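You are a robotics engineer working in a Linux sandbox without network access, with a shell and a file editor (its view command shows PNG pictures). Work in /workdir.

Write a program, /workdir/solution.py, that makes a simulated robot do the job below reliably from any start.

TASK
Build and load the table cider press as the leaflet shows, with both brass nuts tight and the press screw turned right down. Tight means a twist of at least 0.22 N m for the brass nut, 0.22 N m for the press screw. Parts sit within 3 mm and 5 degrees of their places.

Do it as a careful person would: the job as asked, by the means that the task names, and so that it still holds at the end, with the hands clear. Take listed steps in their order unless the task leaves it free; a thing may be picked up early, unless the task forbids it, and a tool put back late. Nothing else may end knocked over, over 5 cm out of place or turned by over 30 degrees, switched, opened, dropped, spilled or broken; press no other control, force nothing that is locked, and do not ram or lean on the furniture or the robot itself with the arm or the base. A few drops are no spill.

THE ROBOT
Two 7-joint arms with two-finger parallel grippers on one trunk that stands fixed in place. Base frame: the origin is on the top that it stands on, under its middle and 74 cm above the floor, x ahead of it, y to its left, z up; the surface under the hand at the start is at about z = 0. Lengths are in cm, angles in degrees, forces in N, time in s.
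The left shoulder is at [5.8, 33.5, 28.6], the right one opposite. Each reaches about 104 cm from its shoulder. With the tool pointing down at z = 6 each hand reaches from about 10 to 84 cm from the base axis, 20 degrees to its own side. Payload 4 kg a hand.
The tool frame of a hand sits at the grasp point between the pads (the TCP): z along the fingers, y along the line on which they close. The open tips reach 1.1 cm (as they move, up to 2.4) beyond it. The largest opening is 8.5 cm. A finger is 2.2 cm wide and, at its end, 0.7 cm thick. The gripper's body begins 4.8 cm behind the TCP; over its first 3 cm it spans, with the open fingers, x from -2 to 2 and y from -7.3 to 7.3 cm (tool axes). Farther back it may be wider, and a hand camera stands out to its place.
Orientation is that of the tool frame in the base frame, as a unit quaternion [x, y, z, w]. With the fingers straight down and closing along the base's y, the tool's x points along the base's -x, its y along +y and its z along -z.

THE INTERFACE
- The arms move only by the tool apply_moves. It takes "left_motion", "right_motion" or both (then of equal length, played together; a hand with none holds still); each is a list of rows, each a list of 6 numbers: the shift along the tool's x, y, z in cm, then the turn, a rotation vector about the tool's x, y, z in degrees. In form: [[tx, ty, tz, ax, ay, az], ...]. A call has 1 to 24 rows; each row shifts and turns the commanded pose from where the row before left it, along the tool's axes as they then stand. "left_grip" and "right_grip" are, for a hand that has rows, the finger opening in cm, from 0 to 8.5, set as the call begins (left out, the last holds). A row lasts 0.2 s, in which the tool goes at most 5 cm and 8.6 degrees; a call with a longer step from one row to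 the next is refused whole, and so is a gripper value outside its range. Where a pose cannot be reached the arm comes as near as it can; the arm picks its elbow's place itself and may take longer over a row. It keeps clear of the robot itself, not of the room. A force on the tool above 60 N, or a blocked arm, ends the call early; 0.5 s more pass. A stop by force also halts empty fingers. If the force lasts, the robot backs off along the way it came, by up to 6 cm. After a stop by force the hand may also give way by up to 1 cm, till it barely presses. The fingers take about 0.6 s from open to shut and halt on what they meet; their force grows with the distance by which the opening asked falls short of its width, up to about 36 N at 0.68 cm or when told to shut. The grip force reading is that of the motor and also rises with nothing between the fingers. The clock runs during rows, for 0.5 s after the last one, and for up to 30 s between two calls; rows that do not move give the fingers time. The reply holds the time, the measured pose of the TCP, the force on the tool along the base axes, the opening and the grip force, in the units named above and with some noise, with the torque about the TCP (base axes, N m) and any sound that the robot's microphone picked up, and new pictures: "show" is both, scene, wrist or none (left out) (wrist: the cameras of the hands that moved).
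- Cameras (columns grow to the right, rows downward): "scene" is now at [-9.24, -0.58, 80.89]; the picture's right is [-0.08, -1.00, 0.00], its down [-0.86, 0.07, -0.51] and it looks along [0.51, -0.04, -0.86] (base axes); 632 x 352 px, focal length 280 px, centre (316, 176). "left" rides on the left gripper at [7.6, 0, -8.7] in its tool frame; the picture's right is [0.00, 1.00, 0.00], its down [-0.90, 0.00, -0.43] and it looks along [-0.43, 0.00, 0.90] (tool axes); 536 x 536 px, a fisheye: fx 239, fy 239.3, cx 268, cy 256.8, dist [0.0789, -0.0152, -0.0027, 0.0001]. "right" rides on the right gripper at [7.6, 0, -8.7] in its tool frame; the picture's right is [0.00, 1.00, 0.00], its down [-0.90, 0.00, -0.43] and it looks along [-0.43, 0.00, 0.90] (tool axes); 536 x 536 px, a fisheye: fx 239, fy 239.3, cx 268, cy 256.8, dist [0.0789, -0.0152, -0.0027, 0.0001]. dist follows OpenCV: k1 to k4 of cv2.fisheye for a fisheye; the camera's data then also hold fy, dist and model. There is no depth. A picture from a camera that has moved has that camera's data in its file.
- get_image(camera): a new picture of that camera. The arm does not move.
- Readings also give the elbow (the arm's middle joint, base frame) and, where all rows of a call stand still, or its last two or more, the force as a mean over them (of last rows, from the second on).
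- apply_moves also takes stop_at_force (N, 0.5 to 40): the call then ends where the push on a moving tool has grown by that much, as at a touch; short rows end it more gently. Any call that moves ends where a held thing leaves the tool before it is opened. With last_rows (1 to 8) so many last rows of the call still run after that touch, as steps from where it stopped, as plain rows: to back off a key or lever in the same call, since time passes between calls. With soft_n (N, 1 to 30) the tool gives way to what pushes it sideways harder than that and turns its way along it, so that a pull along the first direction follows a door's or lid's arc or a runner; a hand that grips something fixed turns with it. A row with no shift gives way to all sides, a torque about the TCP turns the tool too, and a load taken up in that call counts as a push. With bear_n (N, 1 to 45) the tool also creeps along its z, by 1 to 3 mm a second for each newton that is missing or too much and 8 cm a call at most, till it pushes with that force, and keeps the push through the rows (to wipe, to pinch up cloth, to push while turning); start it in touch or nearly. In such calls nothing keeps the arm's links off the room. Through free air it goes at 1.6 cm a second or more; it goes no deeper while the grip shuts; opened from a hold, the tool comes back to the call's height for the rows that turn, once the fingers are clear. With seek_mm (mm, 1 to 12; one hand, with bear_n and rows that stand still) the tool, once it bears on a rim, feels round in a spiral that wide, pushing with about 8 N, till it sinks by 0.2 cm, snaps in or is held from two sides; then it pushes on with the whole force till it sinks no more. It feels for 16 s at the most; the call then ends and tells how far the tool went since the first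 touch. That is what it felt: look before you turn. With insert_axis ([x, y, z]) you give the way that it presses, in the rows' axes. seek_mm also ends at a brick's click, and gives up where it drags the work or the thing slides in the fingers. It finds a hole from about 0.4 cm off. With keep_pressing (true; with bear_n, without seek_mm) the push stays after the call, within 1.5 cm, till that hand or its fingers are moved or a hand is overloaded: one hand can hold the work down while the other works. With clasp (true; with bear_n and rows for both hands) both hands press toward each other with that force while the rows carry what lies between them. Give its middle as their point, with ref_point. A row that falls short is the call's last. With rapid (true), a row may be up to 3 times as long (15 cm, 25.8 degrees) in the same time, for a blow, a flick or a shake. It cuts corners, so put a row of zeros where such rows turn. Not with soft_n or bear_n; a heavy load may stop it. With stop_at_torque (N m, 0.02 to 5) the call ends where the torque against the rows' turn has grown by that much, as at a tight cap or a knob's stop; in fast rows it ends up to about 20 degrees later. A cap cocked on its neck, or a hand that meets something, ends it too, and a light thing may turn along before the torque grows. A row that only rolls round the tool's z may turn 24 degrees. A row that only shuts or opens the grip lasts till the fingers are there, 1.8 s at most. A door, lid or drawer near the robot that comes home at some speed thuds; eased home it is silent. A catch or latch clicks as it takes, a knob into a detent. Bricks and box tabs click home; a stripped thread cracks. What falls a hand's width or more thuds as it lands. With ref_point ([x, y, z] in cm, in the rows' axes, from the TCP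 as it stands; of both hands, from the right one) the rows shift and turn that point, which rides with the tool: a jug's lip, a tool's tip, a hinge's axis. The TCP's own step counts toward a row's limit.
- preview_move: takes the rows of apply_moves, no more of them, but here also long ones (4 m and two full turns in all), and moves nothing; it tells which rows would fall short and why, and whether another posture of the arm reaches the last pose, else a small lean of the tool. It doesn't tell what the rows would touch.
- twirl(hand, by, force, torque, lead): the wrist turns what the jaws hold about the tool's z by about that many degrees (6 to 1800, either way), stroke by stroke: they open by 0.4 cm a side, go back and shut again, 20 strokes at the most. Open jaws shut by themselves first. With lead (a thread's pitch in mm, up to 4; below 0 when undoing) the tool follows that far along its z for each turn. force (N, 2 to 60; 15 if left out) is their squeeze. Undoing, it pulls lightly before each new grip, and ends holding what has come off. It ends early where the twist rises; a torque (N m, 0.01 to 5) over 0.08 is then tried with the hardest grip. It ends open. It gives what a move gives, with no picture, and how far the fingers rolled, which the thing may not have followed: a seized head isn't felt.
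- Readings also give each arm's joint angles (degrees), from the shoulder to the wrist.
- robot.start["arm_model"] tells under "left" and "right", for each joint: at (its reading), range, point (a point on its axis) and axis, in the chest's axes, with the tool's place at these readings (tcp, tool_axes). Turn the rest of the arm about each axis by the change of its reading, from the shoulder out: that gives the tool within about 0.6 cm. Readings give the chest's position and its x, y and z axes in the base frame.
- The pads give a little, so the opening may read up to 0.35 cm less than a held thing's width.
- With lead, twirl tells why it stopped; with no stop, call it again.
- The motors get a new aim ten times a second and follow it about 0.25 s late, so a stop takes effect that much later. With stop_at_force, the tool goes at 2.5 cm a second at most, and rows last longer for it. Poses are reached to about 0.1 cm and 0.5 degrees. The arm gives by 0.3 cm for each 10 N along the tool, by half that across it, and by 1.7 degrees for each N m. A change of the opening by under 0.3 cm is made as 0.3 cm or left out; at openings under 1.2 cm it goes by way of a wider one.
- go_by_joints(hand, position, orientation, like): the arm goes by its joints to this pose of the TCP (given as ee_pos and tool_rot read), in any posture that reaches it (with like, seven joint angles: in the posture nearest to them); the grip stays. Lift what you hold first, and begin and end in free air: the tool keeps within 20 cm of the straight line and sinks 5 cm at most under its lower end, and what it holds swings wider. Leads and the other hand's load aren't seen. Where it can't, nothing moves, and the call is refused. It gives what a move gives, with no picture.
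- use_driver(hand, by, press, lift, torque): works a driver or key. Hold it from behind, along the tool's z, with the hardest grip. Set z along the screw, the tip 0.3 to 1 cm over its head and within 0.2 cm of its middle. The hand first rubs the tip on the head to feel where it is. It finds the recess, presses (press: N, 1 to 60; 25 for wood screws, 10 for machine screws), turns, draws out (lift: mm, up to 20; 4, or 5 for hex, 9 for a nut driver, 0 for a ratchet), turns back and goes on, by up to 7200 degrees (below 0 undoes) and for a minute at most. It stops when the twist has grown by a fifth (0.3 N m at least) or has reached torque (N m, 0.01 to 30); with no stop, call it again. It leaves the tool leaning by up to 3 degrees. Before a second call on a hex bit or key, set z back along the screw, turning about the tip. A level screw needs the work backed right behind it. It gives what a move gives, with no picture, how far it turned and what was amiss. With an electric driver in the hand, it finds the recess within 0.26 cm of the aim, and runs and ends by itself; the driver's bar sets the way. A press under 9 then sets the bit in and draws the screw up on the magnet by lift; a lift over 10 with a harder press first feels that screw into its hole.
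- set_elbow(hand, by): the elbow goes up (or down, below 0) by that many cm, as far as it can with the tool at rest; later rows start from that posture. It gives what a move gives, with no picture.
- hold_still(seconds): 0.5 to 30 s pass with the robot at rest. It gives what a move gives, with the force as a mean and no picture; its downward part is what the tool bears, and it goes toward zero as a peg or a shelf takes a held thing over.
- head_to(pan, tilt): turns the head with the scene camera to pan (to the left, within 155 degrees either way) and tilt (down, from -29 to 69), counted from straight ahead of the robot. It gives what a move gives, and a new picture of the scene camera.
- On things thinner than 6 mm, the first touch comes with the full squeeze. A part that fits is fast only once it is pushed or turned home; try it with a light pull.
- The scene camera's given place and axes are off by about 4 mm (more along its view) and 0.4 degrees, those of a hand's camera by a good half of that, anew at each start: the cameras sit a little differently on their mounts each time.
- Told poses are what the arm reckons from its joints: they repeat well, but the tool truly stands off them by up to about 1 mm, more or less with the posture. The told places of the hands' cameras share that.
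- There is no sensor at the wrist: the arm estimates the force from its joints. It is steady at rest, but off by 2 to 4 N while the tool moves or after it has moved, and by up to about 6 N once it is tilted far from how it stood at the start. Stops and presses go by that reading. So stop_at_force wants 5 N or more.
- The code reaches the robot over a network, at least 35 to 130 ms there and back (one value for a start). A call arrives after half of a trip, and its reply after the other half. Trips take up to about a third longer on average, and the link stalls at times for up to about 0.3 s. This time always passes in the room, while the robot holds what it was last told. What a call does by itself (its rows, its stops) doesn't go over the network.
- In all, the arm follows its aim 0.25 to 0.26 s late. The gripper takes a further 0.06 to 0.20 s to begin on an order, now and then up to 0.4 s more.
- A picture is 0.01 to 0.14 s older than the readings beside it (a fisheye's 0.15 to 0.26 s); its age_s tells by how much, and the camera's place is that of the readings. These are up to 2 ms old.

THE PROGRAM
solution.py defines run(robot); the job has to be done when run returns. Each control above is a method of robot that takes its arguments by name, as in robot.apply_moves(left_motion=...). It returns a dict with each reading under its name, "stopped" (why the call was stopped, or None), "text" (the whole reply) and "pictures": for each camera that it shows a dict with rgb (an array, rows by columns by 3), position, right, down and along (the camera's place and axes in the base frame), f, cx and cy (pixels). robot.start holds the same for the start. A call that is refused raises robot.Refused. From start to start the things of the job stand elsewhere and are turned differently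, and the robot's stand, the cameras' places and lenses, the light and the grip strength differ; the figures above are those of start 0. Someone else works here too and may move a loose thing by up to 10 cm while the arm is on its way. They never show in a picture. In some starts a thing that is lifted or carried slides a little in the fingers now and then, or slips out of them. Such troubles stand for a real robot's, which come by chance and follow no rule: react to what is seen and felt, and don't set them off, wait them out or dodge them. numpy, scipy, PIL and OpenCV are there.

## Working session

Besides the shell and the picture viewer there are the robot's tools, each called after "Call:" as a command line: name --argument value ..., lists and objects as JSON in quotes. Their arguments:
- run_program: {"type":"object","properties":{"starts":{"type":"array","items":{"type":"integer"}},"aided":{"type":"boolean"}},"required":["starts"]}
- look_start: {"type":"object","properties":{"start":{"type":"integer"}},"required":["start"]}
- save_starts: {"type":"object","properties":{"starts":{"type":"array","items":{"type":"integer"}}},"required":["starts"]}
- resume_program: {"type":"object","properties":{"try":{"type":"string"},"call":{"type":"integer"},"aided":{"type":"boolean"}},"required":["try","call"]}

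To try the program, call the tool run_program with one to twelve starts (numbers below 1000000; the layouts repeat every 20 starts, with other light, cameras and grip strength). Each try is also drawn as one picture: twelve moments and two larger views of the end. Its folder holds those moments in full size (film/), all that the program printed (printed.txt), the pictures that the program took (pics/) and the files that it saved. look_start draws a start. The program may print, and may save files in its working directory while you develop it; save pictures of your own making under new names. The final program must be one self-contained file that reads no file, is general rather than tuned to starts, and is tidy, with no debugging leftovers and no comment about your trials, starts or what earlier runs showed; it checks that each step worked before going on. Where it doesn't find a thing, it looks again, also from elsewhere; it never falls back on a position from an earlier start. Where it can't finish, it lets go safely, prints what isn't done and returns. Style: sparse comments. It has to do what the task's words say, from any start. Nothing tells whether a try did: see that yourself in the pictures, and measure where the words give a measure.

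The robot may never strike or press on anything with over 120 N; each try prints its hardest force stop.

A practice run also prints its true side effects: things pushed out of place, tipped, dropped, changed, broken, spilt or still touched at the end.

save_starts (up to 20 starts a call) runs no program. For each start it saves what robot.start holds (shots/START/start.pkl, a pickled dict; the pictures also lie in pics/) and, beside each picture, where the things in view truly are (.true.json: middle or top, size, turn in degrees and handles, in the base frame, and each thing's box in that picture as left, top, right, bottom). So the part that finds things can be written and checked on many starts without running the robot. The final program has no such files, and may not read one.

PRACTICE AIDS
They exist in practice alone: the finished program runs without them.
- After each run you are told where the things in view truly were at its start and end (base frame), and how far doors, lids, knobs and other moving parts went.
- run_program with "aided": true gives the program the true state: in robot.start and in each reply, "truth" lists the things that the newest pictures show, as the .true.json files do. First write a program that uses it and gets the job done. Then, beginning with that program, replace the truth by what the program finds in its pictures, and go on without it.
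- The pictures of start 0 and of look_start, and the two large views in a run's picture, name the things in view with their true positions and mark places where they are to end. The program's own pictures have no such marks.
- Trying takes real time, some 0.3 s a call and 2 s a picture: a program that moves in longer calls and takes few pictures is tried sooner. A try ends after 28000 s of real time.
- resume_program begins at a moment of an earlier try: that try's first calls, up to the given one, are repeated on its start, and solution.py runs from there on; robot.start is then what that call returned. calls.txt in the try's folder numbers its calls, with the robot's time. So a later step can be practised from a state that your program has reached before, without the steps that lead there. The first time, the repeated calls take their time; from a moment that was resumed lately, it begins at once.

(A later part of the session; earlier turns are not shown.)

```bash
cd /workdir; cat src/30_vision.py src/40_world.py
```

```text
# ---------------------------------------------------------------- pictures

TONES = {  # ranges of log(red / green), log(green / blue) and log(brightness)
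    'red': [(0.5, 3), (-0.3, 0.6), (3, 6)],
    'black': [(-0.15, 0.25), (-0.15, 0.25), (0, 4.5)],
    'wood': [(0.17, 0.6), (0.28, 0.8), (4, 5.4)],
    'pale': [(0, 0.31), (0.19, 0.6), (4.7, 6)],
    'teal': [(-0.3, -0.04), (-0.15, 0.2), (4.3, 5.5)],
    'brass': [(-0.02, 0.65), (0.65, 2), (3.3, 6)],
    'steel': [(-0.02, 0.28), (-0.1, 0.33), (3, 6)],
    'white': [(-0.03, 0.15), (-0.1, 0.15), (5, 6)],
}


def likeness(rgb, colour):
    r, g, b = np.moveaxis(np.log(rgb.clip(0) + 10), -1, 0)
    miss, glare = 0, (rgb[..., 1] - 235).clip(0) / 30
    for tone, (low, high), slack in zip((r - g, g - b, (r + g + b) / 3), TONES[colour], (0.035, 0.05 + glare, 0.2)):
        miss = miss + ((tone - tone.clip(low, high)) / slack) ** 2
    return np.exp(-miss / 2)


def edge_field(rgb, faint):
    """Edge strength from 0 to 1 as a complex number whose angle is twice that of the gradient."""
    light = cv2.blur(rgb.mean(-1), (5, 5)) + 40
    slope = (cv2.Scharr(rgb, -1, 1, 0) + 1j * cv2.Scharr(rgb, -1, 0, 1)) / (32 * light[..., None])
    return ((slope ** 2).sum(-1) / ((abs(slope) ** 2).sum(-1) + faint ** 2)).astype(np.complex64)


def sample(image, uv, how=cv2.INTER_LINEAR):
    flat = np.nan_to_num(uv).reshape(-1, 2).astype(np.float32)
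    grid = np.resize(flat, (len(flat) // 512 + 1, 512, 2))
    return cv2.remap(image, grid, None, how).reshape(-1, *image.shape[2:])[:len(flat)].reshape(
        uv.shape[:-1] + image.shape[2:])


class View:
    """A picture. For a hand's camera, mount is that hand's correction of the camera's place, shared by its views."""

    def __init__(self, picture, mount=None, tool=None, opening=0):
        u, _, v = np.linalg.svd(np.column_stack([picture[k] for k in ('right', 'down', 'along')]))
        self.told = pose(picture['position'], Rotation.from_matrix(u @ v).as_rotvec(degrees=True))
        self.mount = np.zeros(6) if mount is None else mount
        self.focal = picture['f'] + 1j * picture.get('fy', picture['f'])
        self.centre, self.bulge = picture['cx'] + 1j * picture['cy'], picture.get('dist')
        self.rgb = cv2.GaussianBlur(np.asarray(picture['rgb'], np.float32), (0, 0), 0.6)
        self.field = edge_field(cv2.GaussianBlur(self.rgb, (0, 0), 0.7), 0.03).view(np.float32).reshape(
            *self.rgb.shape[:2], 2)
        clear = np.ones(self.rgb.shape[:2], np.uint8)
        if tool is not None:
            clear = cv2.circle(0 * clear, (round(picture['cx']), round(picture['cy'])), round(1.14 * picture['f']), 1, -1)
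            for corners in finger_outlines(opening):
                cv2.fillConvexPoly(clear, cv2.convexHull(self.project(carry(tool, corners)).astype(np.int32)), 0)
        self.clear = cv2.erode(clear, np.ones((7, 7), np.uint8), borderValue=0)
        self.strange = np.ones_like(clear)

    @property
    def frame(self):
        return self.told @ pose(self.mount[:3], self.mount[3:])

    def project(self, points):
        frame = self.frame
        x, y, z = np.moveaxis((points - at(frame)) @ frame[:3, :3], -1, 0)
        scale = 1 / np.maximum(z, 1e-3)
        if self.bulge is not None:
            out = np.hypot(x, y) + 1e-9
            angle = np.arctan2(out, z)
            scale = angle * np.polyval([*self.bulge[::-1], 1], angle * angle) / out
        return np.stack([x * scale * self.focal.real + self.centre.real,
                         y * scale * self.focal.imag + self.centre.imag], -1)

    def shows(self, uv):
        return sample(self.clear, uv, cv2.INTER_NEAREST) > 0

    def trace(self, shape, T):
        """Edge points of a shape at one pose or many, their pixels, their normals there, and which are in view."""
        points, directions, facing = shape.seen_from(carry(inverse(T), at(self.frame)[None])[..., 0, :])
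        uv = self.project(carry(T, points))
        along = self.project(carry(T, points + 0.02 * directions)) - uv
        return points, uv, unit(along[..., ::-1] * [1, -1]), facing & self.shows(uv)

    def open_edges(self, thing, solids):
        points, uv, normals, seen = self.trace(thing.shape, thing.T)
        seen[seen] = ~solids.hides(carry(thing.T, points[seen]), at(self.frame))
        return points[seen], uv[seen], normals[seen], seen

    def explain(self, things):
        """Strikes out the edges that known things account for."""
        solids = Solids(things)
        self.strange[:] = 1
        for thing in things:
            if isinstance(thing.shape, Shape):
                points, uv, normals, _ = self.open_edges(thing, solids)
                half = 0.5 * thing.shape.gap * self.focal.real / length(carry(thing.T, points) - at(self.frame))
                along = normals[:, ::-1] * [1, -1] * half[:, None]
                cv2.polylines(self.strange, np.int32(np.stack([uv - along, uv + along], 1).round()), False, 0, 2)

    def merit(self, shape, T, opened):
        _, uv, normals, seen = self.trace(shape, T)
        field = sample(self.field, uv).view(np.complex64)[..., 0]
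        return ((field * (normals @ [1, -1j]) ** 2).real * (seen & opened)).sum(-1)

    def tints(self, thing, solids):
        """How well the thing's open upper faces have their colours."""
        points, normals = carry(thing.T, thing.shape.patches[:, 0]), thing.shape.patches[:, 1] @ thing.T[:3, :3].T
        uv, eye = self.project(points), at(self.frame)
        facing = ((unit(eye - points) * normals).sum(-1) > 0.3) & (normals[:, 2] > 0.5)
        seen = facing & self.shows(uv) & ~solids.hides(points, eye)
        rgb, colours = sample(self.rgb, uv[seen]), thing.shape.colours[seen]
        return [likeness(rgb[colours == colour], colour) for colour in set(colours)]

    def nearest_edges(self, uv, normals, reach):
        """Offset in pixels along each normal to the best edge within reach, and that edge's strength from 0 to 1."""
        steps = np.arange(-reach - 1.5, reach + 1.6, 0.5)
        line = uv[:, None] + steps[:, None] * normals[:, None]
        sides = [sample(self.rgb, line + k * normals[:, None, ::-1] * [1, -1], cv2.INTER_CUBIC) for k in (-1, 0, 1)]
        profile = sum(sides) / 3
        slope = length(profile[:, 2:] - profile[:, :-2])
        askew = length(sides[2] - sides[0])[:, 2:-2] / 2
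        peak = (slope[:, 1:-1] >= slope[:, 2:]) & (slope[:, 1:-1] > slope[:, :-2]) & (slope[:, 1:-1] > 1.5 * askew)
        merit = peak * np.sqrt(slope[:, 1:-1]) * np.exp(-0.5 * (steps[2:-2] / reach) ** 2)
        i, j = np.arange(len(uv)), merit.argmax(1)
        a, b, c = slope[i, j], slope[i, j + 1], slope[i, j + 2]
        contrast = (b / (profile[i, j + 2].mean(-1) + 40)) ** 2 * peak[i, j]
        return steps[j + 2] + (0.25 * (a - c) / np.minimum(a - 2 * b + c, -1e-6)).clip(-0.5, 0.5), \
            contrast / (contrast + 0.045 ** 2)


def about(T, pivot, x):
    """A pose changed by shifts and turns in a pivot's frame."""
    return pivot @ pose(x[..., :3], x[..., 3:]) @ inverse(pivot) @ T


def search(thing, views, others, spread, pivot=None, tries=1000):
    """Moves the thing to where its edges lie best, within a spread of shifts and turns."""
    pivot = pose(thing.middle) if pivot is None else pivot
    solids = Solids(others + [thing])
    opened = [view.open_edges(thing, solids)[3] for view in views]
    random = np.random.default_rng(1)
    best = np.zeros((1, 6))
    for share, count in ((1, tries), (0.3, tries // 2), (0.1, tries // 4)):
        x = np.vstack([best, best[np.arange(count) % len(best)] + random.uniform(-share, share, (count, 6)) * spread])
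        merit = sum(view.merit(thing.shape, about(thing.T, pivot, x), seen) for view, seen in zip(views, opened))
        best = x[np.argsort(-merit)[:8]]
    thing.T = about(thing.T, pivot, best[0])


def fit(thing, views, others, spread, pivot=None, reaches=(3, 2, 1.5, 1), calibrate=False):
    """Draws the thing's edges onto those in the pictures; spread tells how far it may be from where it is now.
    With calibrate, the mount of the views is corrected too."""
    pivot = pose(thing.middle) if pivot is None else pivot
    start, x = thing.T, np.r_[np.zeros(6), views[0].mount]
    stiffness = 1 / np.r_[np.maximum(spread, 1e-4), [0.25 if calibrate else 1e-4] * 6] ** 2
    for reach in reaches:
        solids = Solids(others + [thing])
        slopes, offsets, weights = [], [], []
        for view in views:
            points, uv, normals, _ = view.open_edges(thing, solids)
            points = carry(thing.T, points)
            offset, strength = view.nearest_edges(uv, normals, reach)
            pull = np.stack([((view.project(points + 0.01 * e) - uv) * normals).sum(-1) for e in np.eye(3)], -1) / 0.01
            slopes.append(np.hstack([sign * slope @ T[:3, :3] for sign, T in ((1, pivot), (-1, view.frame))
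                                     for slope in (pull, np.radians(np.cross(points - at(T), pull)))]))
            offsets.append(offset)
            weights.append(strength)
        J, offset, strength = np.vstack(slopes), np.concatenate(offsets), np.concatenate(weights)
        known = x * np.repeat([1, calibrate], 6)
        step = np.zeros(12)
        for tolerance in (1.5, 0.7, 0.4, 0.3):
            weight = strength / (1 + ((offset - J @ step) / (tolerance * reach)) ** 2) ** 2
            step = np.linalg.solve(J.T * weight @ J + np.diag(stiffness), J.T * weight @ offset - stiffness * known)
        x += step
        thing.T = about(start, pivot, x[:6])
        if calibrate:
            views[0].mount[:] = x[6:]


def proof(thing, views, others, new=False):
    """How well the pictures bear out the thing, from 0 to 1, or None if they show too little of it.
    Edges of all directions have to be there, and for a new thing known edges count for less."""
    solids = Solids(others + [thing])
    scores, counts, tints = [], [], [[0.5]]
    for view in views:
        _, uv, normals, _ = view.open_edges(thing, solids)
        offset, strength = view.nearest_edges(uv, normals, 1.5)
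        one, other = [sample(view.rgb, uv + (offset[:, None] + side) * normals) for side in (-2.5, 2.5)]
        step = (length(one - other) / ((one + other).mean(-1) / 2 + 40)) ** 2
        found = np.sqrt(strength) * step / (step + 0.1 ** 2) * np.exp(-(offset / 1.2) ** 4)
        if new:
            found *= 0.4 + 0.6 * sample(view.strange, uv + offset[:, None] * normals, cv2.INTER_NEAREST)
        weights = (normals @ heading(np.arange(0, 180, 15))[:, :2].T) ** 6
        mean = found.sum() / (len(found) + 1)
        scores.append(np.sqrt(mean * ((found @ weights + 2 * mean) / (weights.sum(0) + 2)).min()))
        counts.append(len(found))
        tints += view.tints(thing, solids)
    if sum(counts) < 0.09 * len(thing.shape.edges) * (len(views) if new else 1):
        return None
    return np.average(scores, weights=counts) * np.interp(np.concatenate(tints).mean(), [0, 0.5], [0.3, 1])


def best_views(views, place, count=5):
    shown = [view for view in views if view.shows(view.project(place[None]))[0]]
    return sorted(shown, key=lambda view: length((at(view.frame) - place) * [1.5, 1.5, 1]))[:count]


class Map:
    """The pictures laid over one another on a level plane, where things at that height come out sharp."""

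    def __init__(self, views, height, scale, colours, region):
        self.corner, self.scale = np.r_[region[0] - region[1], height], scale
        count = int(2 * region[1] * scale)
        coarse = (np.arange(count // 4) * 4 + 1.5) / scale
        points = self.corner + np.stack(np.broadcast_arrays(coarse, coarse[:, None], 0), -1)
        size = (count // 4 * 4,) * 2
        self.field, self.tints, total = 0, dict.fromkeys(colours, 0), 1e-3
        for view in views:
            ray = points - at(view.frame)
            uv = view.project(points).astype(np.float32)
            weight = view.shows(uv) * (30 / length(ray)) ** 2 * unit(ray)[..., 2].clip(max=0) ** 4
            weight = cv2.resize(cv2.erode(weight.astype(np.float32), np.ones((3, 3))), size)
            soft = cv2.GaussianBlur(view.rgb, (0, 0), max(0.1, view.focal.real / abs(ray[0, 0, 2]) / scale / 2.5))
            rgb, strange = [cv2.remap(image, cv2.resize(uv, size), None, cv2.INTER_LINEAR) for image in (soft, view.strange)]
            self.field = self.field + weight * strange * edge_field(rgb, 0.04)
            for colour in colours:
                self.tints[colour] = self.tints[colour] + weight * likeness(rgb, colour)
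            total = total + weight
        total += 0.03
        self.field = self.field / total
        self.tints = {colour: (tint / total).astype(np.float32) for colour, tint in self.tints.items()}

    def place(self, pixels):
        return self.corner + np.insert(np.asarray(pixels, float), 2, 0, -1) / self.scale

    def spread(self, image, points, weights):
        """The weighted sum of the image at these offsets from each pixel."""
        cells = np.round(points[:, :2] * self.scale).astype(int)
        edge = abs(cells).max()
        kernel = np.zeros((2 * edge + 1,) * 2, np.float32)
        np.add.at(kernel, (cells[:, 1] + edge, cells[:, 0] + edge), weights)
        return cv2.filter2D(image, -1, kernel, borderType=cv2.BORDER_CONSTANT)


def likely_poses(shape, rest, floor, views, region):
    """Poses of a shape that rests in a given way on a floor, by matching its look from above."""
    hull = carry(rest, shape.hull)
    rest = moved(rest, [*-(hull.min(0) + hull.max(0))[:2] / 2, floor - hull[:, 2].min()])
    alone, eye = Solids([Thing(shape, rest)]), 500 * UP
    points, directions, seen = shape.seen_from(carry(inverse(rest), eye[None])[0])
    points, directions = carry(rest, points), directions @ rest[:3, :3].T
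    seen &= ~alone.hides(points, eye) & (abs(directions[:, 2]) < 0.7)
    height = np.median(points[seen, 2])
    seen &= abs(points[:, 2] - height) < 2.5
    points, normals = points[seen], unit(directions[seen, :2]) @ [-1j, 1]
    patches = carry(rest, shape.patches[:, 0])
    up = (shape.patches[:, 1] @ rest[2, :3] > 0.5) & ~alone.hides(patches, eye) & (abs(patches[:, 2] - height) < 3.5)
    patches, colours = patches[up], shape.colours[up]
    size = length(points[:, :2]).max()
    scale = np.clip(20 / size, 1, 5)
    plan = Map(views, height, scale, set(colours), region)
    field = cv2.GaussianBlur(np.stack([plan.field.real, plan.field.imag], -1), (0, 0), 0.7)
    period = 360 / shape.turns if shape.turns else 1
    if lean(rest) > 1:
        period = 180 if shape is STAVE else 360
    yaws = np.linspace(0, period, int(np.radians(period) * size * scale / 2) + 1, endpoint=False)
    scores = []
    for yaw in yaws:
        wanted = (normals * np.exp(1j * np.radians(yaw))) ** 2 / len(normals)
        outline = carry(spin(yaw), points)
        edges = plan.spread(field[..., 0], outline, wanted.real) + plan.spread(field[..., 1], outline, wanted.imag)
        tint = sum(plan.spread(plan.tints[c], carry(spin(yaw), patches[colours == c]), 1 / (colours == c).sum())
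                   for c in plan.tints) / len(plan.tints)
        scores.append(edges * (0.4 + tint))
    best, which = np.max(scores, 0), np.argmax(scores, 0)
    peaks = np.argwhere((best == cv2.dilate(best, np.ones((7, 7)))) & (best > 0.1))
    peaks = peaks[np.argsort(-best[tuple(peaks.T)])[:60]]
    return [level(plan.place(p[::-1]) * FLAT, yaws[which[tuple(p)]]) @ rest for p in peaks]


# ---------------------------------------------------------------- what stands where

TABLE = Obstacle([Block(400, 400, -10, 0)])
MAST = Obstacle([Drum(4.8, 0, 5), Drum(3.1, 5, 10), Block(16, 5, 9.7, 12), Drum(1.7, 12, 80)])
COLUMN = Obstacle([Drum(4.6, 0, 22), Drum(6, 22, 36)])
WORKSPACE = np.array([48, -2]), 58
SURE, LIKELY = 0.47, 0.3
trust = operator.attrgetter('trust')


def floors_for(shape):
    return [STICK_TOP] * (shape is WASHER) + [MAT_TOP] + [0] * (shape in PARTS)


class World:
    def __init__(self, shoulders):
        self.things = [Thing(TABLE, pose()), Thing(MAST, pose())] + [Thing(COLUMN, pose(p * FLAT)) for p in shoulders]
        self.misses, self.leaflet = [], np.zeros((1, 2), np.float32)

    def all(self, shape):
        return [thing for thing in self.things if thing.shape is shape]

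    def loose(self, shape):
        return [thing for thing in self.all(shape) if not thing.on]

    def seated(self, shape):
        return [thing for thing in self.all(shape) if isinstance(thing.on, Thing)]

    def missing(self, shapes):
        return [shape for shape in shapes if sum(thing.trust >= SURE for thing in self.all(shape)) < shape.count]

    def without(self, *things):
        return [thing for thing in self.things if thing not in things]

    def floor(self, points):
        """The height of the mat or the table under the points."""
        on_mat = [(abs(carry(inverse(mat.T), points)) < MAT.hull.max(0))[..., :2].all(-1) for mat in self.all(MAT)]
        return MAT_TOP * on_mat[0] if on_mat else np.full(points.shape[:-1], MAT_TOP)

    def floors_under(self, thing):
        floors = set(self.floor(thing.hull))
        return list(floors) + [STICK_TOP] * (thing.shape is WASHER and MAT_TOP in floors)

    def taken(self, thing, least=0):
        """Whether much of the thing lies inside others that are trusted at least so much."""
        core = carry(thing.T, thing.shape.patches[:, 0] - 0.12 * thing.shape.patches[:, 1])
        others = [other for other in self.without(thing) if other.shape not in (TABLE, MAT) and other.trust >= least]
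        return (Solids(others, bulk=True).distance(core) < 0.1).mean() > 0.4

    def credit(self, thing):
        """A find counts for less far from the mat, in the leaflet's drawings and where the hand found nothing."""
        misses = sum(shape is thing.shape and length(place - thing.middle) < 2 for shape, place in self.misses)
        away = Solids(self.all(MAT), bulk=True).distance(thing.middle * FLAT, 40) if self.all(MAT) else 0
        drawn = cv2.pointPolygonTest(self.leaflet, thing.middle[:2].tolist(), False) > 0
        return 0.85 ** misses * np.interp(away, [12, 40], [1, 0.6]) * (not drawn)

    def laid(self, thing):
        """The thing set flat on the nearest floor."""
        up, middle = thing.T[2, :3], pose(thing.shape.middle)
        i = abs(up).argmax()
        T = turned(thing.T @ middle, swing(axis(thing.T, i) * np.sign(up[i]), UP)) @ inverse(middle)
        rise = np.array(self.floors_under(thing)) - carry(T, thing.shape.hull)[:, 2].min()
        return Thing(thing.shape, raised(T, rise[abs(rise).argmin()]), flat=True)

    def refit(self, thing, views, reaches=(3, 2, 1.5, 1)):
        """Corrects a known pose. Tells how well the views bear it out, or None if they hide the thing."""
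        views, others = best_views(views, thing.middle), self.without(thing)
        if not views:
            return None
        fit(thing, views, others, [0.3, 0.3, 0, 0, 0, 4] if thing.flat else [0.1, 0.1, 0.04, 0.7, 0.7, 2],
            reaches=reaches)
        return proof(thing, views, others)

    def track(self, thing, views, spread):
        """Looks for a known thing within a spread of its pose. Tells how well the views bear it out there."""
        others = [other for other in self.without(thing) if other.on is not thing]
        search(thing, views[:3], others, spread, thing.T, 1500)
        fit(thing, views, self.without(thing), np.multiply(spread, 0.3), thing.T)
        return proof(thing, views, self.without(thing)) or 0

    def locate(self, thing, views, askew=False):
        """Corrects a rough pose, that may be far askew. Tells how well the views bear it out."""
        views, new = best_views(views, thing.middle), thing not in self.things
        others = [other for other in self.without(thing) if other.trust >= SURE]
        thing.flat, thing.trust = False, 0
        if not views:
            return 0
        if askew or thing.shape is RING:
            spread = [0.4, 0.4, 0.4 * askew, 11 * askew, 11 * askew, 180 / thing.shape.turns if thing.shape.turns > 4 else 6]
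            search(thing, views[:3], others, spread, thing.T @ pose(thing.shape.middle), 1000 if askew else 200)
        fit(thing, views, others, [0.3, 0.3, 0.2, 2, 2, 8], reaches=(4, 3, 2, 1.5, 1))
        thing.trust, flat = proof(thing, views, others, new) or 0, self.laid(thing)
        if thing.shape in FIXTURES or length(flat.hull - thing.hull).max() < 0.9:
            fit(flat, views, others, [0.3, 0.3, 0, 0, 0, 4])
            score = proof(flat, views, others, new) or 0
            if thing.shape in FIXTURES or score > thing.trust - 0.05:
                thing.T, thing.flat, thing.trust = flat.T, True, score
        thing.trust *= self.credit(thing)
        return thing.trust

    def find(self, shape, views, region):
        """Adds those things of a shape that are missing and that the views show. Doubtful ones stand in for
        missing ones until those are found."""
        doubtful = []
        for rest, floor in itertools.product(shape.rests, floors_for(shape)):
            while self.missing([shape]) and self.scan(shape, rest, floor, views, region, doubtful):
                pass
        tries = 4 * (shape in PARTS)
        for thing in sorted(doubtful, key=trust)[::-1] * bool(self.missing([shape])):
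            if tries and not self.taken(thing):
                tries, other = tries - 1, Thing(shape, thing.T)
                if self.locate(other, views, askew=True) > thing.trust + 0.03:
                    thing = other
            if thing.trust > LIKELY and not self.taken(thing):
                self.things.append(thing)
        keep = shape.count + bool(self.missing([shape]))
        self.things = self.without(*sorted(self.all(shape), key=trust)[:-keep])
        if shape is WASHER:
            self.add_stick()

    def strike(self, thing):
        self.things.remove(thing)
        self.misses.append((thing.shape, thing.middle))

    def add_stick(self):
        for a, b in itertools.combinations([w.middle for w in self.loose(WASHER) if w.middle[2] > STICK_TOP], 2):
            if abs(length(b - a) - 6) < 1 and not self.all(STICK):
                self.things.append(Thing(STICK, level((a + b) / 2 * FLAT, bearing(b - a))))

    def review(self, views, region):
        """Brings what stands in a region up to date."""
        gone = []
        for thing in [thing for shape in FIXTURES + PARTS for thing in self.loose(shape)]:
            if (abs(thing.middle[:2] - region[0]) < region[1]).all():
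                score = self.refit(thing, views)
                if thing.shape is BASE and score is not None and score < SURE:
                    score = self.track(thing, best_views(views, thing.middle), [1.5, 1.5, 0, 0, 0, 8])
                if score is not None and score < min(LIKELY, 0.7 * thing.trust):
                    gone.append(thing)
        base, = self.all(BASE)
        self.things = self.without(*gone)
        if base in gone:
            self.follow_base(base, views, region)
        for shape in self.missing(FIXTURES[1:] + PARTS):
            if shape in PARTS or any(thing.shape is shape for thing in gone):
                self.find(shape, views, region)

    def follow_base(self, base, views, region):
        """Finds the base where it has gone to, with all that is built on it."""
        alone = World([])
        alone.things += self.all(MAT)
        alone.find(BASE, views, region)
        for found in sorted(alone.all(BASE), key=trust)[-1:]:
            base.T = found.T @ spin(180 * (axis(found.T, 0) @ axis(base.T, 0) < 0))
        self.things.append(base)

    def scan(self, shape, rest, floor, views, region, doubtful):
        """Tries the likeliest places of one way to rest. Tells whether that gave a sure find."""
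        sure = [thing for thing in self.things if thing.trust >= SURE]
        for view in views:
            view.explain(sure)
        failures, found = 0, False
        for T in likely_poses(shape, rest, floor, views, region):
            thing = Thing(shape, T, trust=0)
            if failures > 3 or not self.missing([shape]):
                break
            if floor in self.floors_under(thing) and self.credit(thing) and not self.taken(thing, SURE):
                if self.locate(thing, views) < SURE:
                    doubtful.append(thing)
                    failures += 1
                elif not self.taken(thing, SURE):
                    self.things.append(thing)
                    self.things = [other for other in self.things if other.trust >= SURE or not self.taken(other)]
                    found = True
        return found

    def find_mat(self, views, region):
        plan = Map(views, MAT_TOP, 2, ['teal'], region)
        inside = np.stack(np.broadcast_arrays(*np.ix_(*[np.arange(-half, half, 0.5) for half in MAT.hull.max(0)[:2]]), 0), -1)
        cover = np.array([plan.spread(plan.tints['teal'], carry(spin(yaw), inside.reshape(-1, 3)), 1) for yaw in range(180)])
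        yaw, row, column = np.unravel_index(cover.argmax(), cover.shape)
        mat = Thing(MAT, level(plan.place([column, row]) * FLAT, yaw), flat=True)
        fit(mat, views, self.without(*self.all(MAT)), [0.5, 0.5, 0, 0, 0, 1], reaches=(6, 4, 3, 2))
        self.things = self.without(*self.all(MAT)) + [mat]

    def fence_leaflet(self, views, region):
        """Puts walls round the large white sheet, as it shows on the table."""
        plan = Map(views, 0, 2, ['white'], region)
        pixels = np.argwhere(plan.tints['white'] > 0.4)
        pixels = pixels[Solids(self.without(*self.all(TABLE)), bulk=True).distance(plan.place(pixels[:, ::-1])) > 2]
        mask = np.zeros(plan.field.shape, np.uint8)
        mask[tuple(pixels.T)] = 1
        for how, size in (cv2.MORPH_OPEN, 2), (cv2.MORPH_CLOSE, 9), (cv2.MORPH_OPEN, 9):
            mask = cv2.morphologyEx(mask, how, np.ones((size, size)))
        outlines = cv2.findContours(mask, cv2.RETR_EXTERNAL, cv2.CHAIN_APPROX_SIMPLE)[0]
        for outline in sorted(outlines, key=cv2.contourArea)[-1:]:
            corners = plan.place(cv2.approxPolyDP(cv2.convexHull(outline), 2, True)[:, 0])
            self.leaflet = corners[:, :2].astype(np.float32)
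            for a, b in zip(corners, np.roll(corners, 1, 0)):
                wall = Obstacle([Block(0.1, 0.1, -1, 0)], bulk=[Block(length(b - a), 1, 0, 26)])
                self.things.append(Thing(wall, level((a + b) / 2, bearing(b - a))))
```

```bash
cd /workdir; cat src/50_arm.py src/60_plan.py
```

```text
# ---------------------------------------------------------------- arms

STILL = np.zeros(6)
TOUCH = 6.5
CAMERA = np.array([7.6, 0, -8.7])


class Arm:
    """One arm with its hand. T is the tool's measured pose, and every move is reckoned from it."""

    def __init__(self, robot, side):
        self.robot, self.side, self.reading = robot, side, robot.start
        self.mount, self.load, self.width = np.zeros(6), None, 0
        model = robot.start['arm_model'][side]
        points = np.vstack([model['point'], model['tcp']]) + robot.start['chest position']
        axes, links = np.array(model['axis']), np.diff(points[[1, 3, 5, 7]], axis=0)
        self.shoulder = np.r_[points[0, :2], points[1, 2]]
        self.upper, self.fore, self.hand = length(links)
        self.sense = np.sign(axes[6] @ links[2])
        self.park = self.upright(self.shoulder + [24, 20 * np.sign(self.shoulder[1]), 9], 0)

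    @property
    def T(self):
        turn = Rotation.from_quat(self.reading[self.side + '_tool_rot']).as_rotvec(degrees=True)
        return pose(self.reading[self.side + '_ee_pos'], turn)

    @property
    def opening(self):
        return self.reading[self.side + '_opening']

    @property
    def roll(self):
        return self.sense * self.reading[self.side + '_joint angles'][6]

    @property
    def holding(self):
        return self.load is not None and self.opening > self.width - 0.55

    def posture(self, T):
        """Joint angles with the elbow on top, and how far (cm) the pose lies inside the arm's reach."""
        z = axis(T, 2)
        span = at(T) - self.hand * z - self.shoulder
        far, out = length(span), heading(bearing(span))
        reach = np.clip(far, self.upper - self.fore + 0.1, self.upper + self.fore - 0.1)
        bend = np.arccos((reach ** 2 - self.upper ** 2 - self.fore ** 2) / (2 * self.upper * self.fore))
        rise = np.radians(angle_between(span, UP)) - np.arcsin(self.fore * np.sin(bend) / reach)
        fore = np.sin(rise + bend)[..., None] * out + np.cos(rise + bend)[..., None] * UP
        hinge, wrist = np.cross(UP, out), unit(np.cross(fore, z))

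        def round_about(a, b, c):
            return np.degrees(np.arctan2((np.cross(a, b) * c).sum(-1), (a * b).sum(-1)))

        q = np.stack([bearing(span), np.degrees(rise), 0 * far, np.degrees(bend), round_about(hinge, wrist, fore),
                      angle_between(fore, z), round_about(-wrist, axis(T, 1), z)], -1)
        by_mast = self.shoulder + out * np.clip(-out @ self.shoulder, 0, length(span * FLAT))[..., None]
        room = np.min([far - 25.5, self.upper + self.fore - 1.2 - far, length(span * FLAT) - 12,
                       (112 - q[..., 5]) / 4, (q[..., 5] - 10) / 4, (135 - abs(q[..., 4])) / 4,
                       (125 - abs(q[..., 0])) / 4, length(by_mast * FLAT) - 9.5], 0)
        return q, room

    def effort(self, T, rise=0):
        """What it costs to work at these poses and so far above them, and the last joint's angle there."""
        (q, room), (higher, room_above) = self.posture(T), self.posture(raised(T, rise))
        room, roll = np.minimum(room, room_above), np.maximum(abs(q[..., 6]), abs(higher[..., 6]))
        tilt = 180 - lean(T)
        cost = 0.04 * tilt + 0.3 * (4 - room).clip(0) + 0.03 * (roll - 125).clip(0)
        return np.where((room > 0) & (roll < 155) & (tilt < 56), cost, np.inf), q[..., 6]

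    def upright(self, place, roll):
        """The tool pointing down at a place, with the last joint at an angle."""
        return down(place, self.posture(down(place, 0))[0][6] - roll)

    def inward(self, T):
        """The level direction in which the wrist comes to the middle of its reach."""
        span = (at(T) - self.hand * axis(T, 2) - self.shoulder) * FLAT
        return unit(span) * np.sign(42 - length(span))[..., None]

    def sweep(self, places, goal):
        """Poses along a line of places; the tool turns between the second and the last but one of them, the
        way round that keeps the last joint off its stops."""
        start = self.T
        leans = [swing(-UP, axis(T, 2)) for T in (start, goal)]
        yaws = [bearing(axis(turned(T, -s), 0)) for T, s in zip((start, goal), leans)]
        q0, q1 = self.posture(start)[0], self.posture(goal)[0]
        q0[6] = self.roll + wrap(q0[6] - self.roll)
        expected = (q1 - q0)[0] - (q1 - q0)[6]
        yaw = expected + wrap(yaws[1] - yaws[0] - expected)
        places = np.array(places)
        gaps = length(np.diff(places, axis=0))
        share = np.r_[0, gaps[1:-1] + 1e-3, 0]
        share /= share.sum()
        cost = np.maximum(gaps, share * (abs(yaw) + length(leans[1] - leans[0])) / 4) + 1e-6
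        knots = np.r_[0, np.cumsum(cost)]
        s = np.unique(np.r_[np.linspace(0, knots[-1], int(knots[-1] / 1.5) + 2), knots])
        part = np.interp(s, knots, np.r_[0, np.cumsum(share)])
        line = np.stack([np.interp(s, knots, c) for c in places.T], -1)
        path = turned(down(line, yaws[0] + part * yaw), leans[0] + part[:, None] * (leans[1] - leans[0]))
        rolls = np.unwrap(np.r_[q0[6], self.posture(path)[0][:, 6]], period=360)[1:]
        limit = max(160, abs(rolls[0]))
        return path @ spin(rolls.clip(-limit, limit) - rolls)

    def call(self, control, **options):
        self.reading = getattr(self.robot, control)(**options)
        if self.load and not self.holding:
            raise Trouble(f'the {self.load.shape.name} slipped out', self.load.middle)
        return self.reading['stopped']

    def send(self, rows, grip=None, **options):
        options[self.side + '_motion'] = np.array(rows, float).tolist()
        if grip is not None:
            options[self.side + '_grip'] = float(np.clip(grip, 0, 8.5))
        return self.call('apply_moves', **options)

    def follow(self, path, step, grip=None, **options):
        """Runs along the poses, slower at the ends and round corners. Tells why, if it was stopped on the way."""
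        steps = inverse(path[:-1]) @ path[1:]
        turns, shifts = turn_of(steps), length(at(steps))
        spans = np.maximum(shifts / step, length(turns) / 8.2) + 1e-9
        knots = np.r_[0, np.cumsum(spans)]
        if step > 1:
            ways, kept = np.diff(at(path), axis=0), shifts > 0.01
            bends = knots[1:][kept][:-1][angle_between(ways[kept][:-1], ways[kept][1:]) > 30]
            away = abs(knots[1:] - spans / 2 - np.r_[0, bends, knots[-1]][:, None]).min(0)
            knots = np.r_[0, np.cumsum(spans / np.minimum(0.3 + 0.6 * away, 1))]
        s = np.linspace(0, knots[-1], int(knots[-1]) + 2)
        i = np.minimum(np.searchsorted(knots, s, 'right') - 1, len(steps) - 1)
        part = ((s - knots[i]) / (knots[i + 1] - knots[i]))[:, None]
        poses = path[i] @ pose(at(steps)[i] * part, turns[i] * part)
        steps = inverse(poses[:-1]) @ poses[1:]
        rows = np.hstack([at(steps), turn_of(steps)])
        for done in range(0, len(rows), 24):
            stopped = self.send(rows[done:done + 24], grip, **options)
            if stopped:
                return stopped
        return None

    def line(self, goal, step=3, **options):
        return self.follow(between(self.T, goal), step, **options)

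    def feel(self, goal, step):
        """Goes to the goal unless something is in the way; a stop counts once it comes twice at one place."""
        for _ in range(4):
            before = at(self.T)
            if not self.line(goal, step, stop_at_force=TOUCH):
                return True
            if length(at(self.T) - before) < 0.12 or length(at(self.T) - at(goal)) < 0.3:
                break
            step = min(step, 0.2)
        return False

    def off(self, goal):
        error = inverse(goal) @ self.T
        return max(length(at(error)), length(turn_of(error)) / 5)

    def grip(self, opening):
        self.send([STILL], opening)

    def look(self):
        self.send([STILL] * 2, show='wrist')
        return View(self.reading['pictures'][self.side], self.mount, self.T, self.opening)

    def mind_elbow(self):
        q = self.posture(self.T)[0]
        wanted = self.shoulder + self.upper * axis(spin(q[0]) @ pitch(q[1]), 2)
        if length(wanted - self.reading[self.side + '_elbow']) > 7:
            self.call('set_elbow', hand=self.side, by=20)

    def spheres(self, opening):
        """The hand and what it holds."""
        hand = hand_spheres(opening, min(opening, self.opening))
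        if not self.load:
            return hand
        return np.vstack([hand, np.insert(carry(self.load.local, self.load.shape.hull), 3, 0, 1)])


# ---------------------------------------------------------------- planning

PITCHES = np.array([0, 12, -12, 24, -24, 36, -36, 45, -45, 52, -52])
RISES = np.array([0, 0.2, 0.4, 0.6, 0.8, 1.1, 1.6, 2.3, 3.2, 4.3, 5.5, 7, 9, 11, 13])
HOVER = 5
IDLE_ARM = Obstacle([Drum(9, -3, 50)])
Plan = collections.namedtuple('Plan', 'cost arm grasp seat')


class Seat(Thing):
    """A pose that a part is to take, in the press or on a free spot."""

    def __init__(self, shape, T, on=None, entry=0, drop=0.2, cost=0):
        super().__init__(shape, T, on=on)
        self.entry, self.drop, self.cost = entry, drop, cost
        self.above = 11.5 if shape is STAVE and on else entry + 3.5


class Grasp:
    """A thing's pose in the tool frame, and the width between the jaws."""

    def __init__(self, thing, hold, width, cost=0):
        self.thing, self.hold, self.width, self.cost = thing, hold, width, cost

    def tool(self, T=None):
        return (self.thing.T if T is None else T) @ inverse(self.hold)


def tightness(gaps, radii):
    cost = 0.3 * (1 - gaps / (0.8 + 0.5 * radii)).clip(0) ** 2
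    return np.where(gaps > 0.1 * radii, cost, np.inf).sum(-1)


class Planner:
    def __init__(self, world, arms):
        self.world, self.arms = world, arms
        self.unseen, self.failed = [Thing(Obstacle([Block(400, 400, 0, 26)]), pose())], []

    def obstacles(self, arm, *but):
        idle = [Thing(IDLE_ARM, pose(at(other.park))) for other in self.arms if other is not arm]
        return Solids(self.world.without(arm.load, *but) + idle + self.unseen, bulk=True)

    def seats(self, step):
        """The places of a step that are still open, in every turn that the part may have. The staves next to
        the posts come first, as the fingers have room there only while the neighbours are missing."""
        anchor, base = self.world.all(step.on)[0], self.world.all(BASE)[0]
        filled = [thing.middle for thing in self.world.seated(step.shape)]
        seats = [Seat(step.shape, T @ turn, anchor, step.entry, step.drop)
                 for T in step.places for turn in alike(step.shape, step.turns)]
        seats = [seat for seat in seats if all(length(seat.middle - place) > 2.5 for place in filled)]
        return [seat for seat in seats if abs((seat.middle - at(base.T)) @ axis(base.T, 1)) < 2] or seats

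    def spots(self, thing, stood):
        """Roomy places on the mat where a thing can be set down: upright, or as it stood, or as it is held."""
        shape, mat = thing.shape, self.world.all(MAT)[0]
        places = carry(mat.T, mesh(range(-42, 43, 3), range(-12, 13, 3), [MAT_TOP]))
        others = Solids(self.world.without(thing, mat, *self.world.all(TABLE)), bulk=True)
        room = others.distance(places + UP / 2, 25) - shape.size
        costs = np.where(room > 1, 0.4 * (8 - room).clip(0) + 0.02 * length(places - thing.middle), np.inf)
        ways = [(T, 0, 0.2) for T in alike(shape, 1) if shape is not SCREW]
        ways += [(stood, 16, 0.2)] * bool(lean(stood) > 45)
        ways += [(down((0, 0, 0), 0) @ thing.local, 40, 2.3)] * isinstance(thing.on, Arm)
        seats = [Seat(shape, stood, entry=4, drop=1.1)] * bool(shape is SCREW and lean(stood) < 45)
        for _ in range(6):
            best = costs.argmin()
            for (T, cost, drop), yaw in itertools.product(ways, range(0, 360, 30)):
                hull = carry(spin(yaw) @ T, shape.hull)
                foot = (hull.min(0) + hull.max(0)) / 2 * FLAT + hull.min(0) * UP
                seats.append(Seat(shape, moved(spin(yaw) @ T, places[best] - foot), drop=drop, cost=cost + costs[best]))
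            costs[length(places - places[best]) < 7] = np.inf
        return seats

    def grasps(self, thing):
        """Ways to take a thing. Staves that lie come before those that stand, as they need more room in the ring."""
        later = 8 * (thing.shape is STAVE and abs(thing.T[2, 2]) > 0.7)
        for point, angle, width, bite, cost in thing.shape.grips:
            site, across = carry(thing.T, point[None])[0], thing.T[:3, :3] @ heading(angle)
            for y in [across, -across] * bool(abs(across[2]) < 0.3):
                frame, z, tip = pose(site), unit(y * y[2] - UP), finger_tip(width)
                frame[:3, :3] = np.column_stack([np.cross(y, z), y, z])
                tools = frame @ pitch(PITCHES) @ pose((bite - tip) * UP)
                corners = carry(tools, mesh((-1.15, 1.15), (-width / 2 - 1.2, width / 2 + 1.2), [tip]))
                lifts = (self.world.floor(corners) + 0.13 - corners[..., 2]).max(-1).clip(0)
                for tool in raised(tools, lifts)[corners[..., 2].min(-1) + lifts < site[2] - 0.15]:
                    hold = inverse(tool) @ thing.T
                    unseen = carry(hold, thing.shape.middle[None])[0, 0] < -1.5
                    tried = sum(length(at(T) - at(tool)) < 1 and length(turn_of(inverse(T) @ tool)) < 20
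                                for T in self.failed)
                    yield Grasp(thing, hold, width, cost + 3 * abs(y[2]) + 1.5 * unseen + 3 * tried + later)

    def jaws(self, grasp, T, around, drop=0, slack=0):
        """The cost, the opening and the height at which the hand best comes to or leaves a thing at a pose."""
        line, itself = raised(grasp.tool(T), RISES), Solids([Thing(grasp.thing.shape, T)], bulk=True)
        shut = around.gaps(line, hand_spheres(grasp.width, grasp.width))
        choices = [(np.inf, grasp.width + 0.9, 0)]
        for gap, cost in (1.8, 0), (0.9, 0.6):
            hand = hand_spheres(grasp.width + gap, grasp.width)
            if itself.gaps(line, hand).min() > 0 and choices[-1][0] > cost:
                gaps = np.minimum.accumulate(np.minimum(shut, around.gaps(line, hand))[::-1])[::-1]
                costs = (cost + tightness(gaps + slack, hand[:, 3]) + 1.5 * RISES)[RISES <= drop]
                choices.append((costs.min(), grasp.width + gap, RISES[costs.argmin()]))
        return min(choices)

    def best(self, grasps, seats, arms, working):
        """The cheapest way to bring one of the things to one of the seats, or None."""
        if not grasps or not seats:
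            return None
        holds = np.array([inverse(grasp.hold) for grasp in grasps])
        starts, ends = np.array([grasp.thing.T for grasp in grasps]) @ holds, np.array([seat.T for seat in seats])
        i, j = np.nonzero(axis(holds, 2) @ ends[:, 2, :3].T < -0.55)
        basic = np.array([grasp.cost + 6 * (grasp.thing.trust < SURE) for grasp in grasps])[i] + \
            np.array([seat.cost for seat in seats])[j]
        costs = []
        for arm in arms:
            (taking, roll), (leaving, last) = arm.effort(starts, HOVER), arm.effort(ends[j] @ holds[i], seats[0].above)
            taking = np.zeros(1) if arm.load else taking + 0.003 * abs(roll - arm.roll)
            costs.append(basic + taking[i] + leaving + 0.003 * abs(last - roll[i]) + (arm is not working))
        around = functools.lru_cache(None)(self.obstacles)

        @functools.lru_cache(None)
        def take(arm, grasp):
            return 0 if arm.load else self.jaws(grasp, grasp.thing.T, around(arm, grasp.thing))[0]

        best, costs = Plan(np.inf, None, None, None), np.array(costs)
        for a, k in zip(*np.unravel_index(np.argsort(costs, None), costs.shape)):
            cost, arm, grasp, seat = costs[a, k], arms[a], grasps[i[k]], seats[j[k]]
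            if cost >= best.cost - 0.3:
                break
            cost += take(arm, grasp)
            if cost < best.cost - 0.3:
                cost += self.jaws(grasp, seat.T, around(arm, grasp.thing), seat.drop)[0]
                if cost < best.cost:
                    best = Plan(cost, arm, grasp, seat)
        return best if best.arm else None

    def fetch(self, step, things, arms, working):
        """A plan that seats one of the things or, failing that, sets one down where it is easier to take."""
        plan = self.best([grasp for thing in things for grasp in self.grasps(thing)], self.seats(step), arms, working)
        if plan and plan.grasp.thing.trust >= SURE:
            return plan
        detours = [self.detour(step, thing, arms, working) for thing in things if thing.trust >= SURE or not plan]
        return min(filter(None, detours), key=first, default=plan)

    def detour(self, step, thing, arms, working):
        """A plan that sets the thing down, if possible on a spot from which it can be seated."""
        grasps, stood, spots, plans = list(self.grasps(thing)), thing.T, self.spots(thing, thing.T), []
        while len(plans) < 10 and (plan := self.best(grasps, spots, arms, working)):
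            thing.T = plan.seat.T
            onward = self.best(list(self.grasps(thing)), self.seats(step), self.arms, plan.arm)
            thing.T = stood
            if onward:
                return plan
            plans.append(plan._replace(cost=plan.cost + 20))
            for spot in spots:
                spot.cost += 3 * (length(turn_of(inverse(spot.T) @ plan.seat.T)) < 45) + 20 * (spot is plan.seat)
        return plans[0] if plans else None

    def vantage(self, arm, poses, costs):
        """The cheapest of the poses that is free and in reach, and its cost."""
        effort, roll = arm.effort(poses)
        costs, around = costs + effort + 0.004 * abs(roll - arm.roll), self.obstacles(arm)
        for i in np.argsort(costs)[:np.isfinite(costs).sum()]:
            if around.gaps(poses[i], arm.spheres(8.5)).min() > 2:
                return poses[i], costs[i]
        return None, np.inf

    def outlook(self, arm, place, height):
        """A pose from which the hand's camera looks down on a place."""
        yaw, tilt, back, rise = mesh(range(0, 360, 30), (0, 15, 30), (0, 6, 12, 18, 26, 34), (0, 5, 10, 16)).T
        eyes = place * FLAT + np.outer(height + rise, UP) + np.outer(back, arm.inward(down(place, 0)))
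        poses = down(eyes, yaw) @ pitch(tilt) @ pose(-CAMERA)
        return self.vantage(arm, poses, 0.15 * (back + rise) + 0.04 * angle_between(place - eyes, axis(poses, 2)))

    def peek(self, arm, grasp):
        """A pose on the way down to a grasp that clears all loose things and gives a view of the thing."""
        tool, place = grasp.tool(), grasp.thing.middle
        rise, back, pull = mesh((4, 7, 10, 14, 19, 25), (7, 3, 0, -4), (0, 6, 12)).T
        shifts = np.outer(rise, UP) - np.outer(back, unit(axis(tool, 0) * FLAT)) + np.outer(pull, arm.inward(tool))
        poses = moved(tool, shifts + HOVER * UP)
        aside = angle_between(place - at(poses @ pose(CAMERA)), axis(tool, 2))
        costs = np.where(aside < 33, 0.1 * (rise + pull - back) + 0.5 * (15.5 - at(poses)[:, 2]).clip(0), np.inf)
        return min(self.vantage(arm, poses, costs - 100), self.outlook(arm, place, 28), key=operator.itemgetter(1))[0]

    def route(self, arm, goal, opening):
        """Up, across and down again, as low as keeps clear of everything; the way is bent where it has to be."""
        ends, spheres, around = np.array([arm.T, goal]), arm.spheres(opening), self.obstacles(arm)
        hang = (at(ends)[:, 2:] - carry(ends, spheres[:, :3])[..., 2] + spheres[:, 3]).max()
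        near = np.minimum(around.gaps(ends, spheres).min(-1) - 0.2, 0.05)
        across = np.diff(at(ends), axis=0)[0] * FLAT

        def corners(height, bow):
            tops = []
            for end in ends:
                top = raised(end, max(height + hang, at(ends)[:, 2].max() * (height == 0), at(end)[2]) - at(end)[2])
                pulled = moved(top, np.outer(range(0, 30, 2), arm.inward(top)))
                tops.append(at(pulled[np.argmax(arm.posture(pulled)[1] > min(0.3, arm.posture(end)[1] - 0.01))]))
            return np.array([tops[0], (tops[0] + tops[1]) / 2 + bow * unit(np.cross(UP, across)), tops[1]])

        def judged(places):
            path = arm.sweep([at(ends[0]), *places, at(goal)], goal)
            away = length((at(path) - at(ends)[:, None]) * FLAT)
            turn = length(turn_of(inverse(ends)[:, None] @ path))
            margin = np.minimum((near[:, None] + 0.4 * away + 0.04 * turn).min(0), 2)
            spare = np.minimum(arm.posture(path)[1] + 0.7 - min(0, arm.posture(ends[0])[1]),
                               around.gaps(path, spheres).min(-1) - margin)
            return spare.min() + 0.02 * spare.clip(max=0).sum(), places, path

        heights = [0] * bool(length(across) < 13) + [13.5, 17, 20.5, 24, 29, 34]
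        ways = sorted(mesh(heights, (0, 10, -10, 20, -20)).tolist(), key=lambda way: way[0] + 0.6 * abs(way[1]))
        best, random = (-np.inf, None, None), np.random.default_rng(0)
        for way in ways + [None] * 200:
            places = corners(*way) if way else best[1] + random.normal(0, 3, (3, 3)) * (random.random((3, 1)) < 0.6)
            best = max(best, judged(places), key=first)
            if best[0] >= 0:
                break
        if best[0] < -1.5:
            raise Trouble('no free way for the hand')
        return best[2]
```

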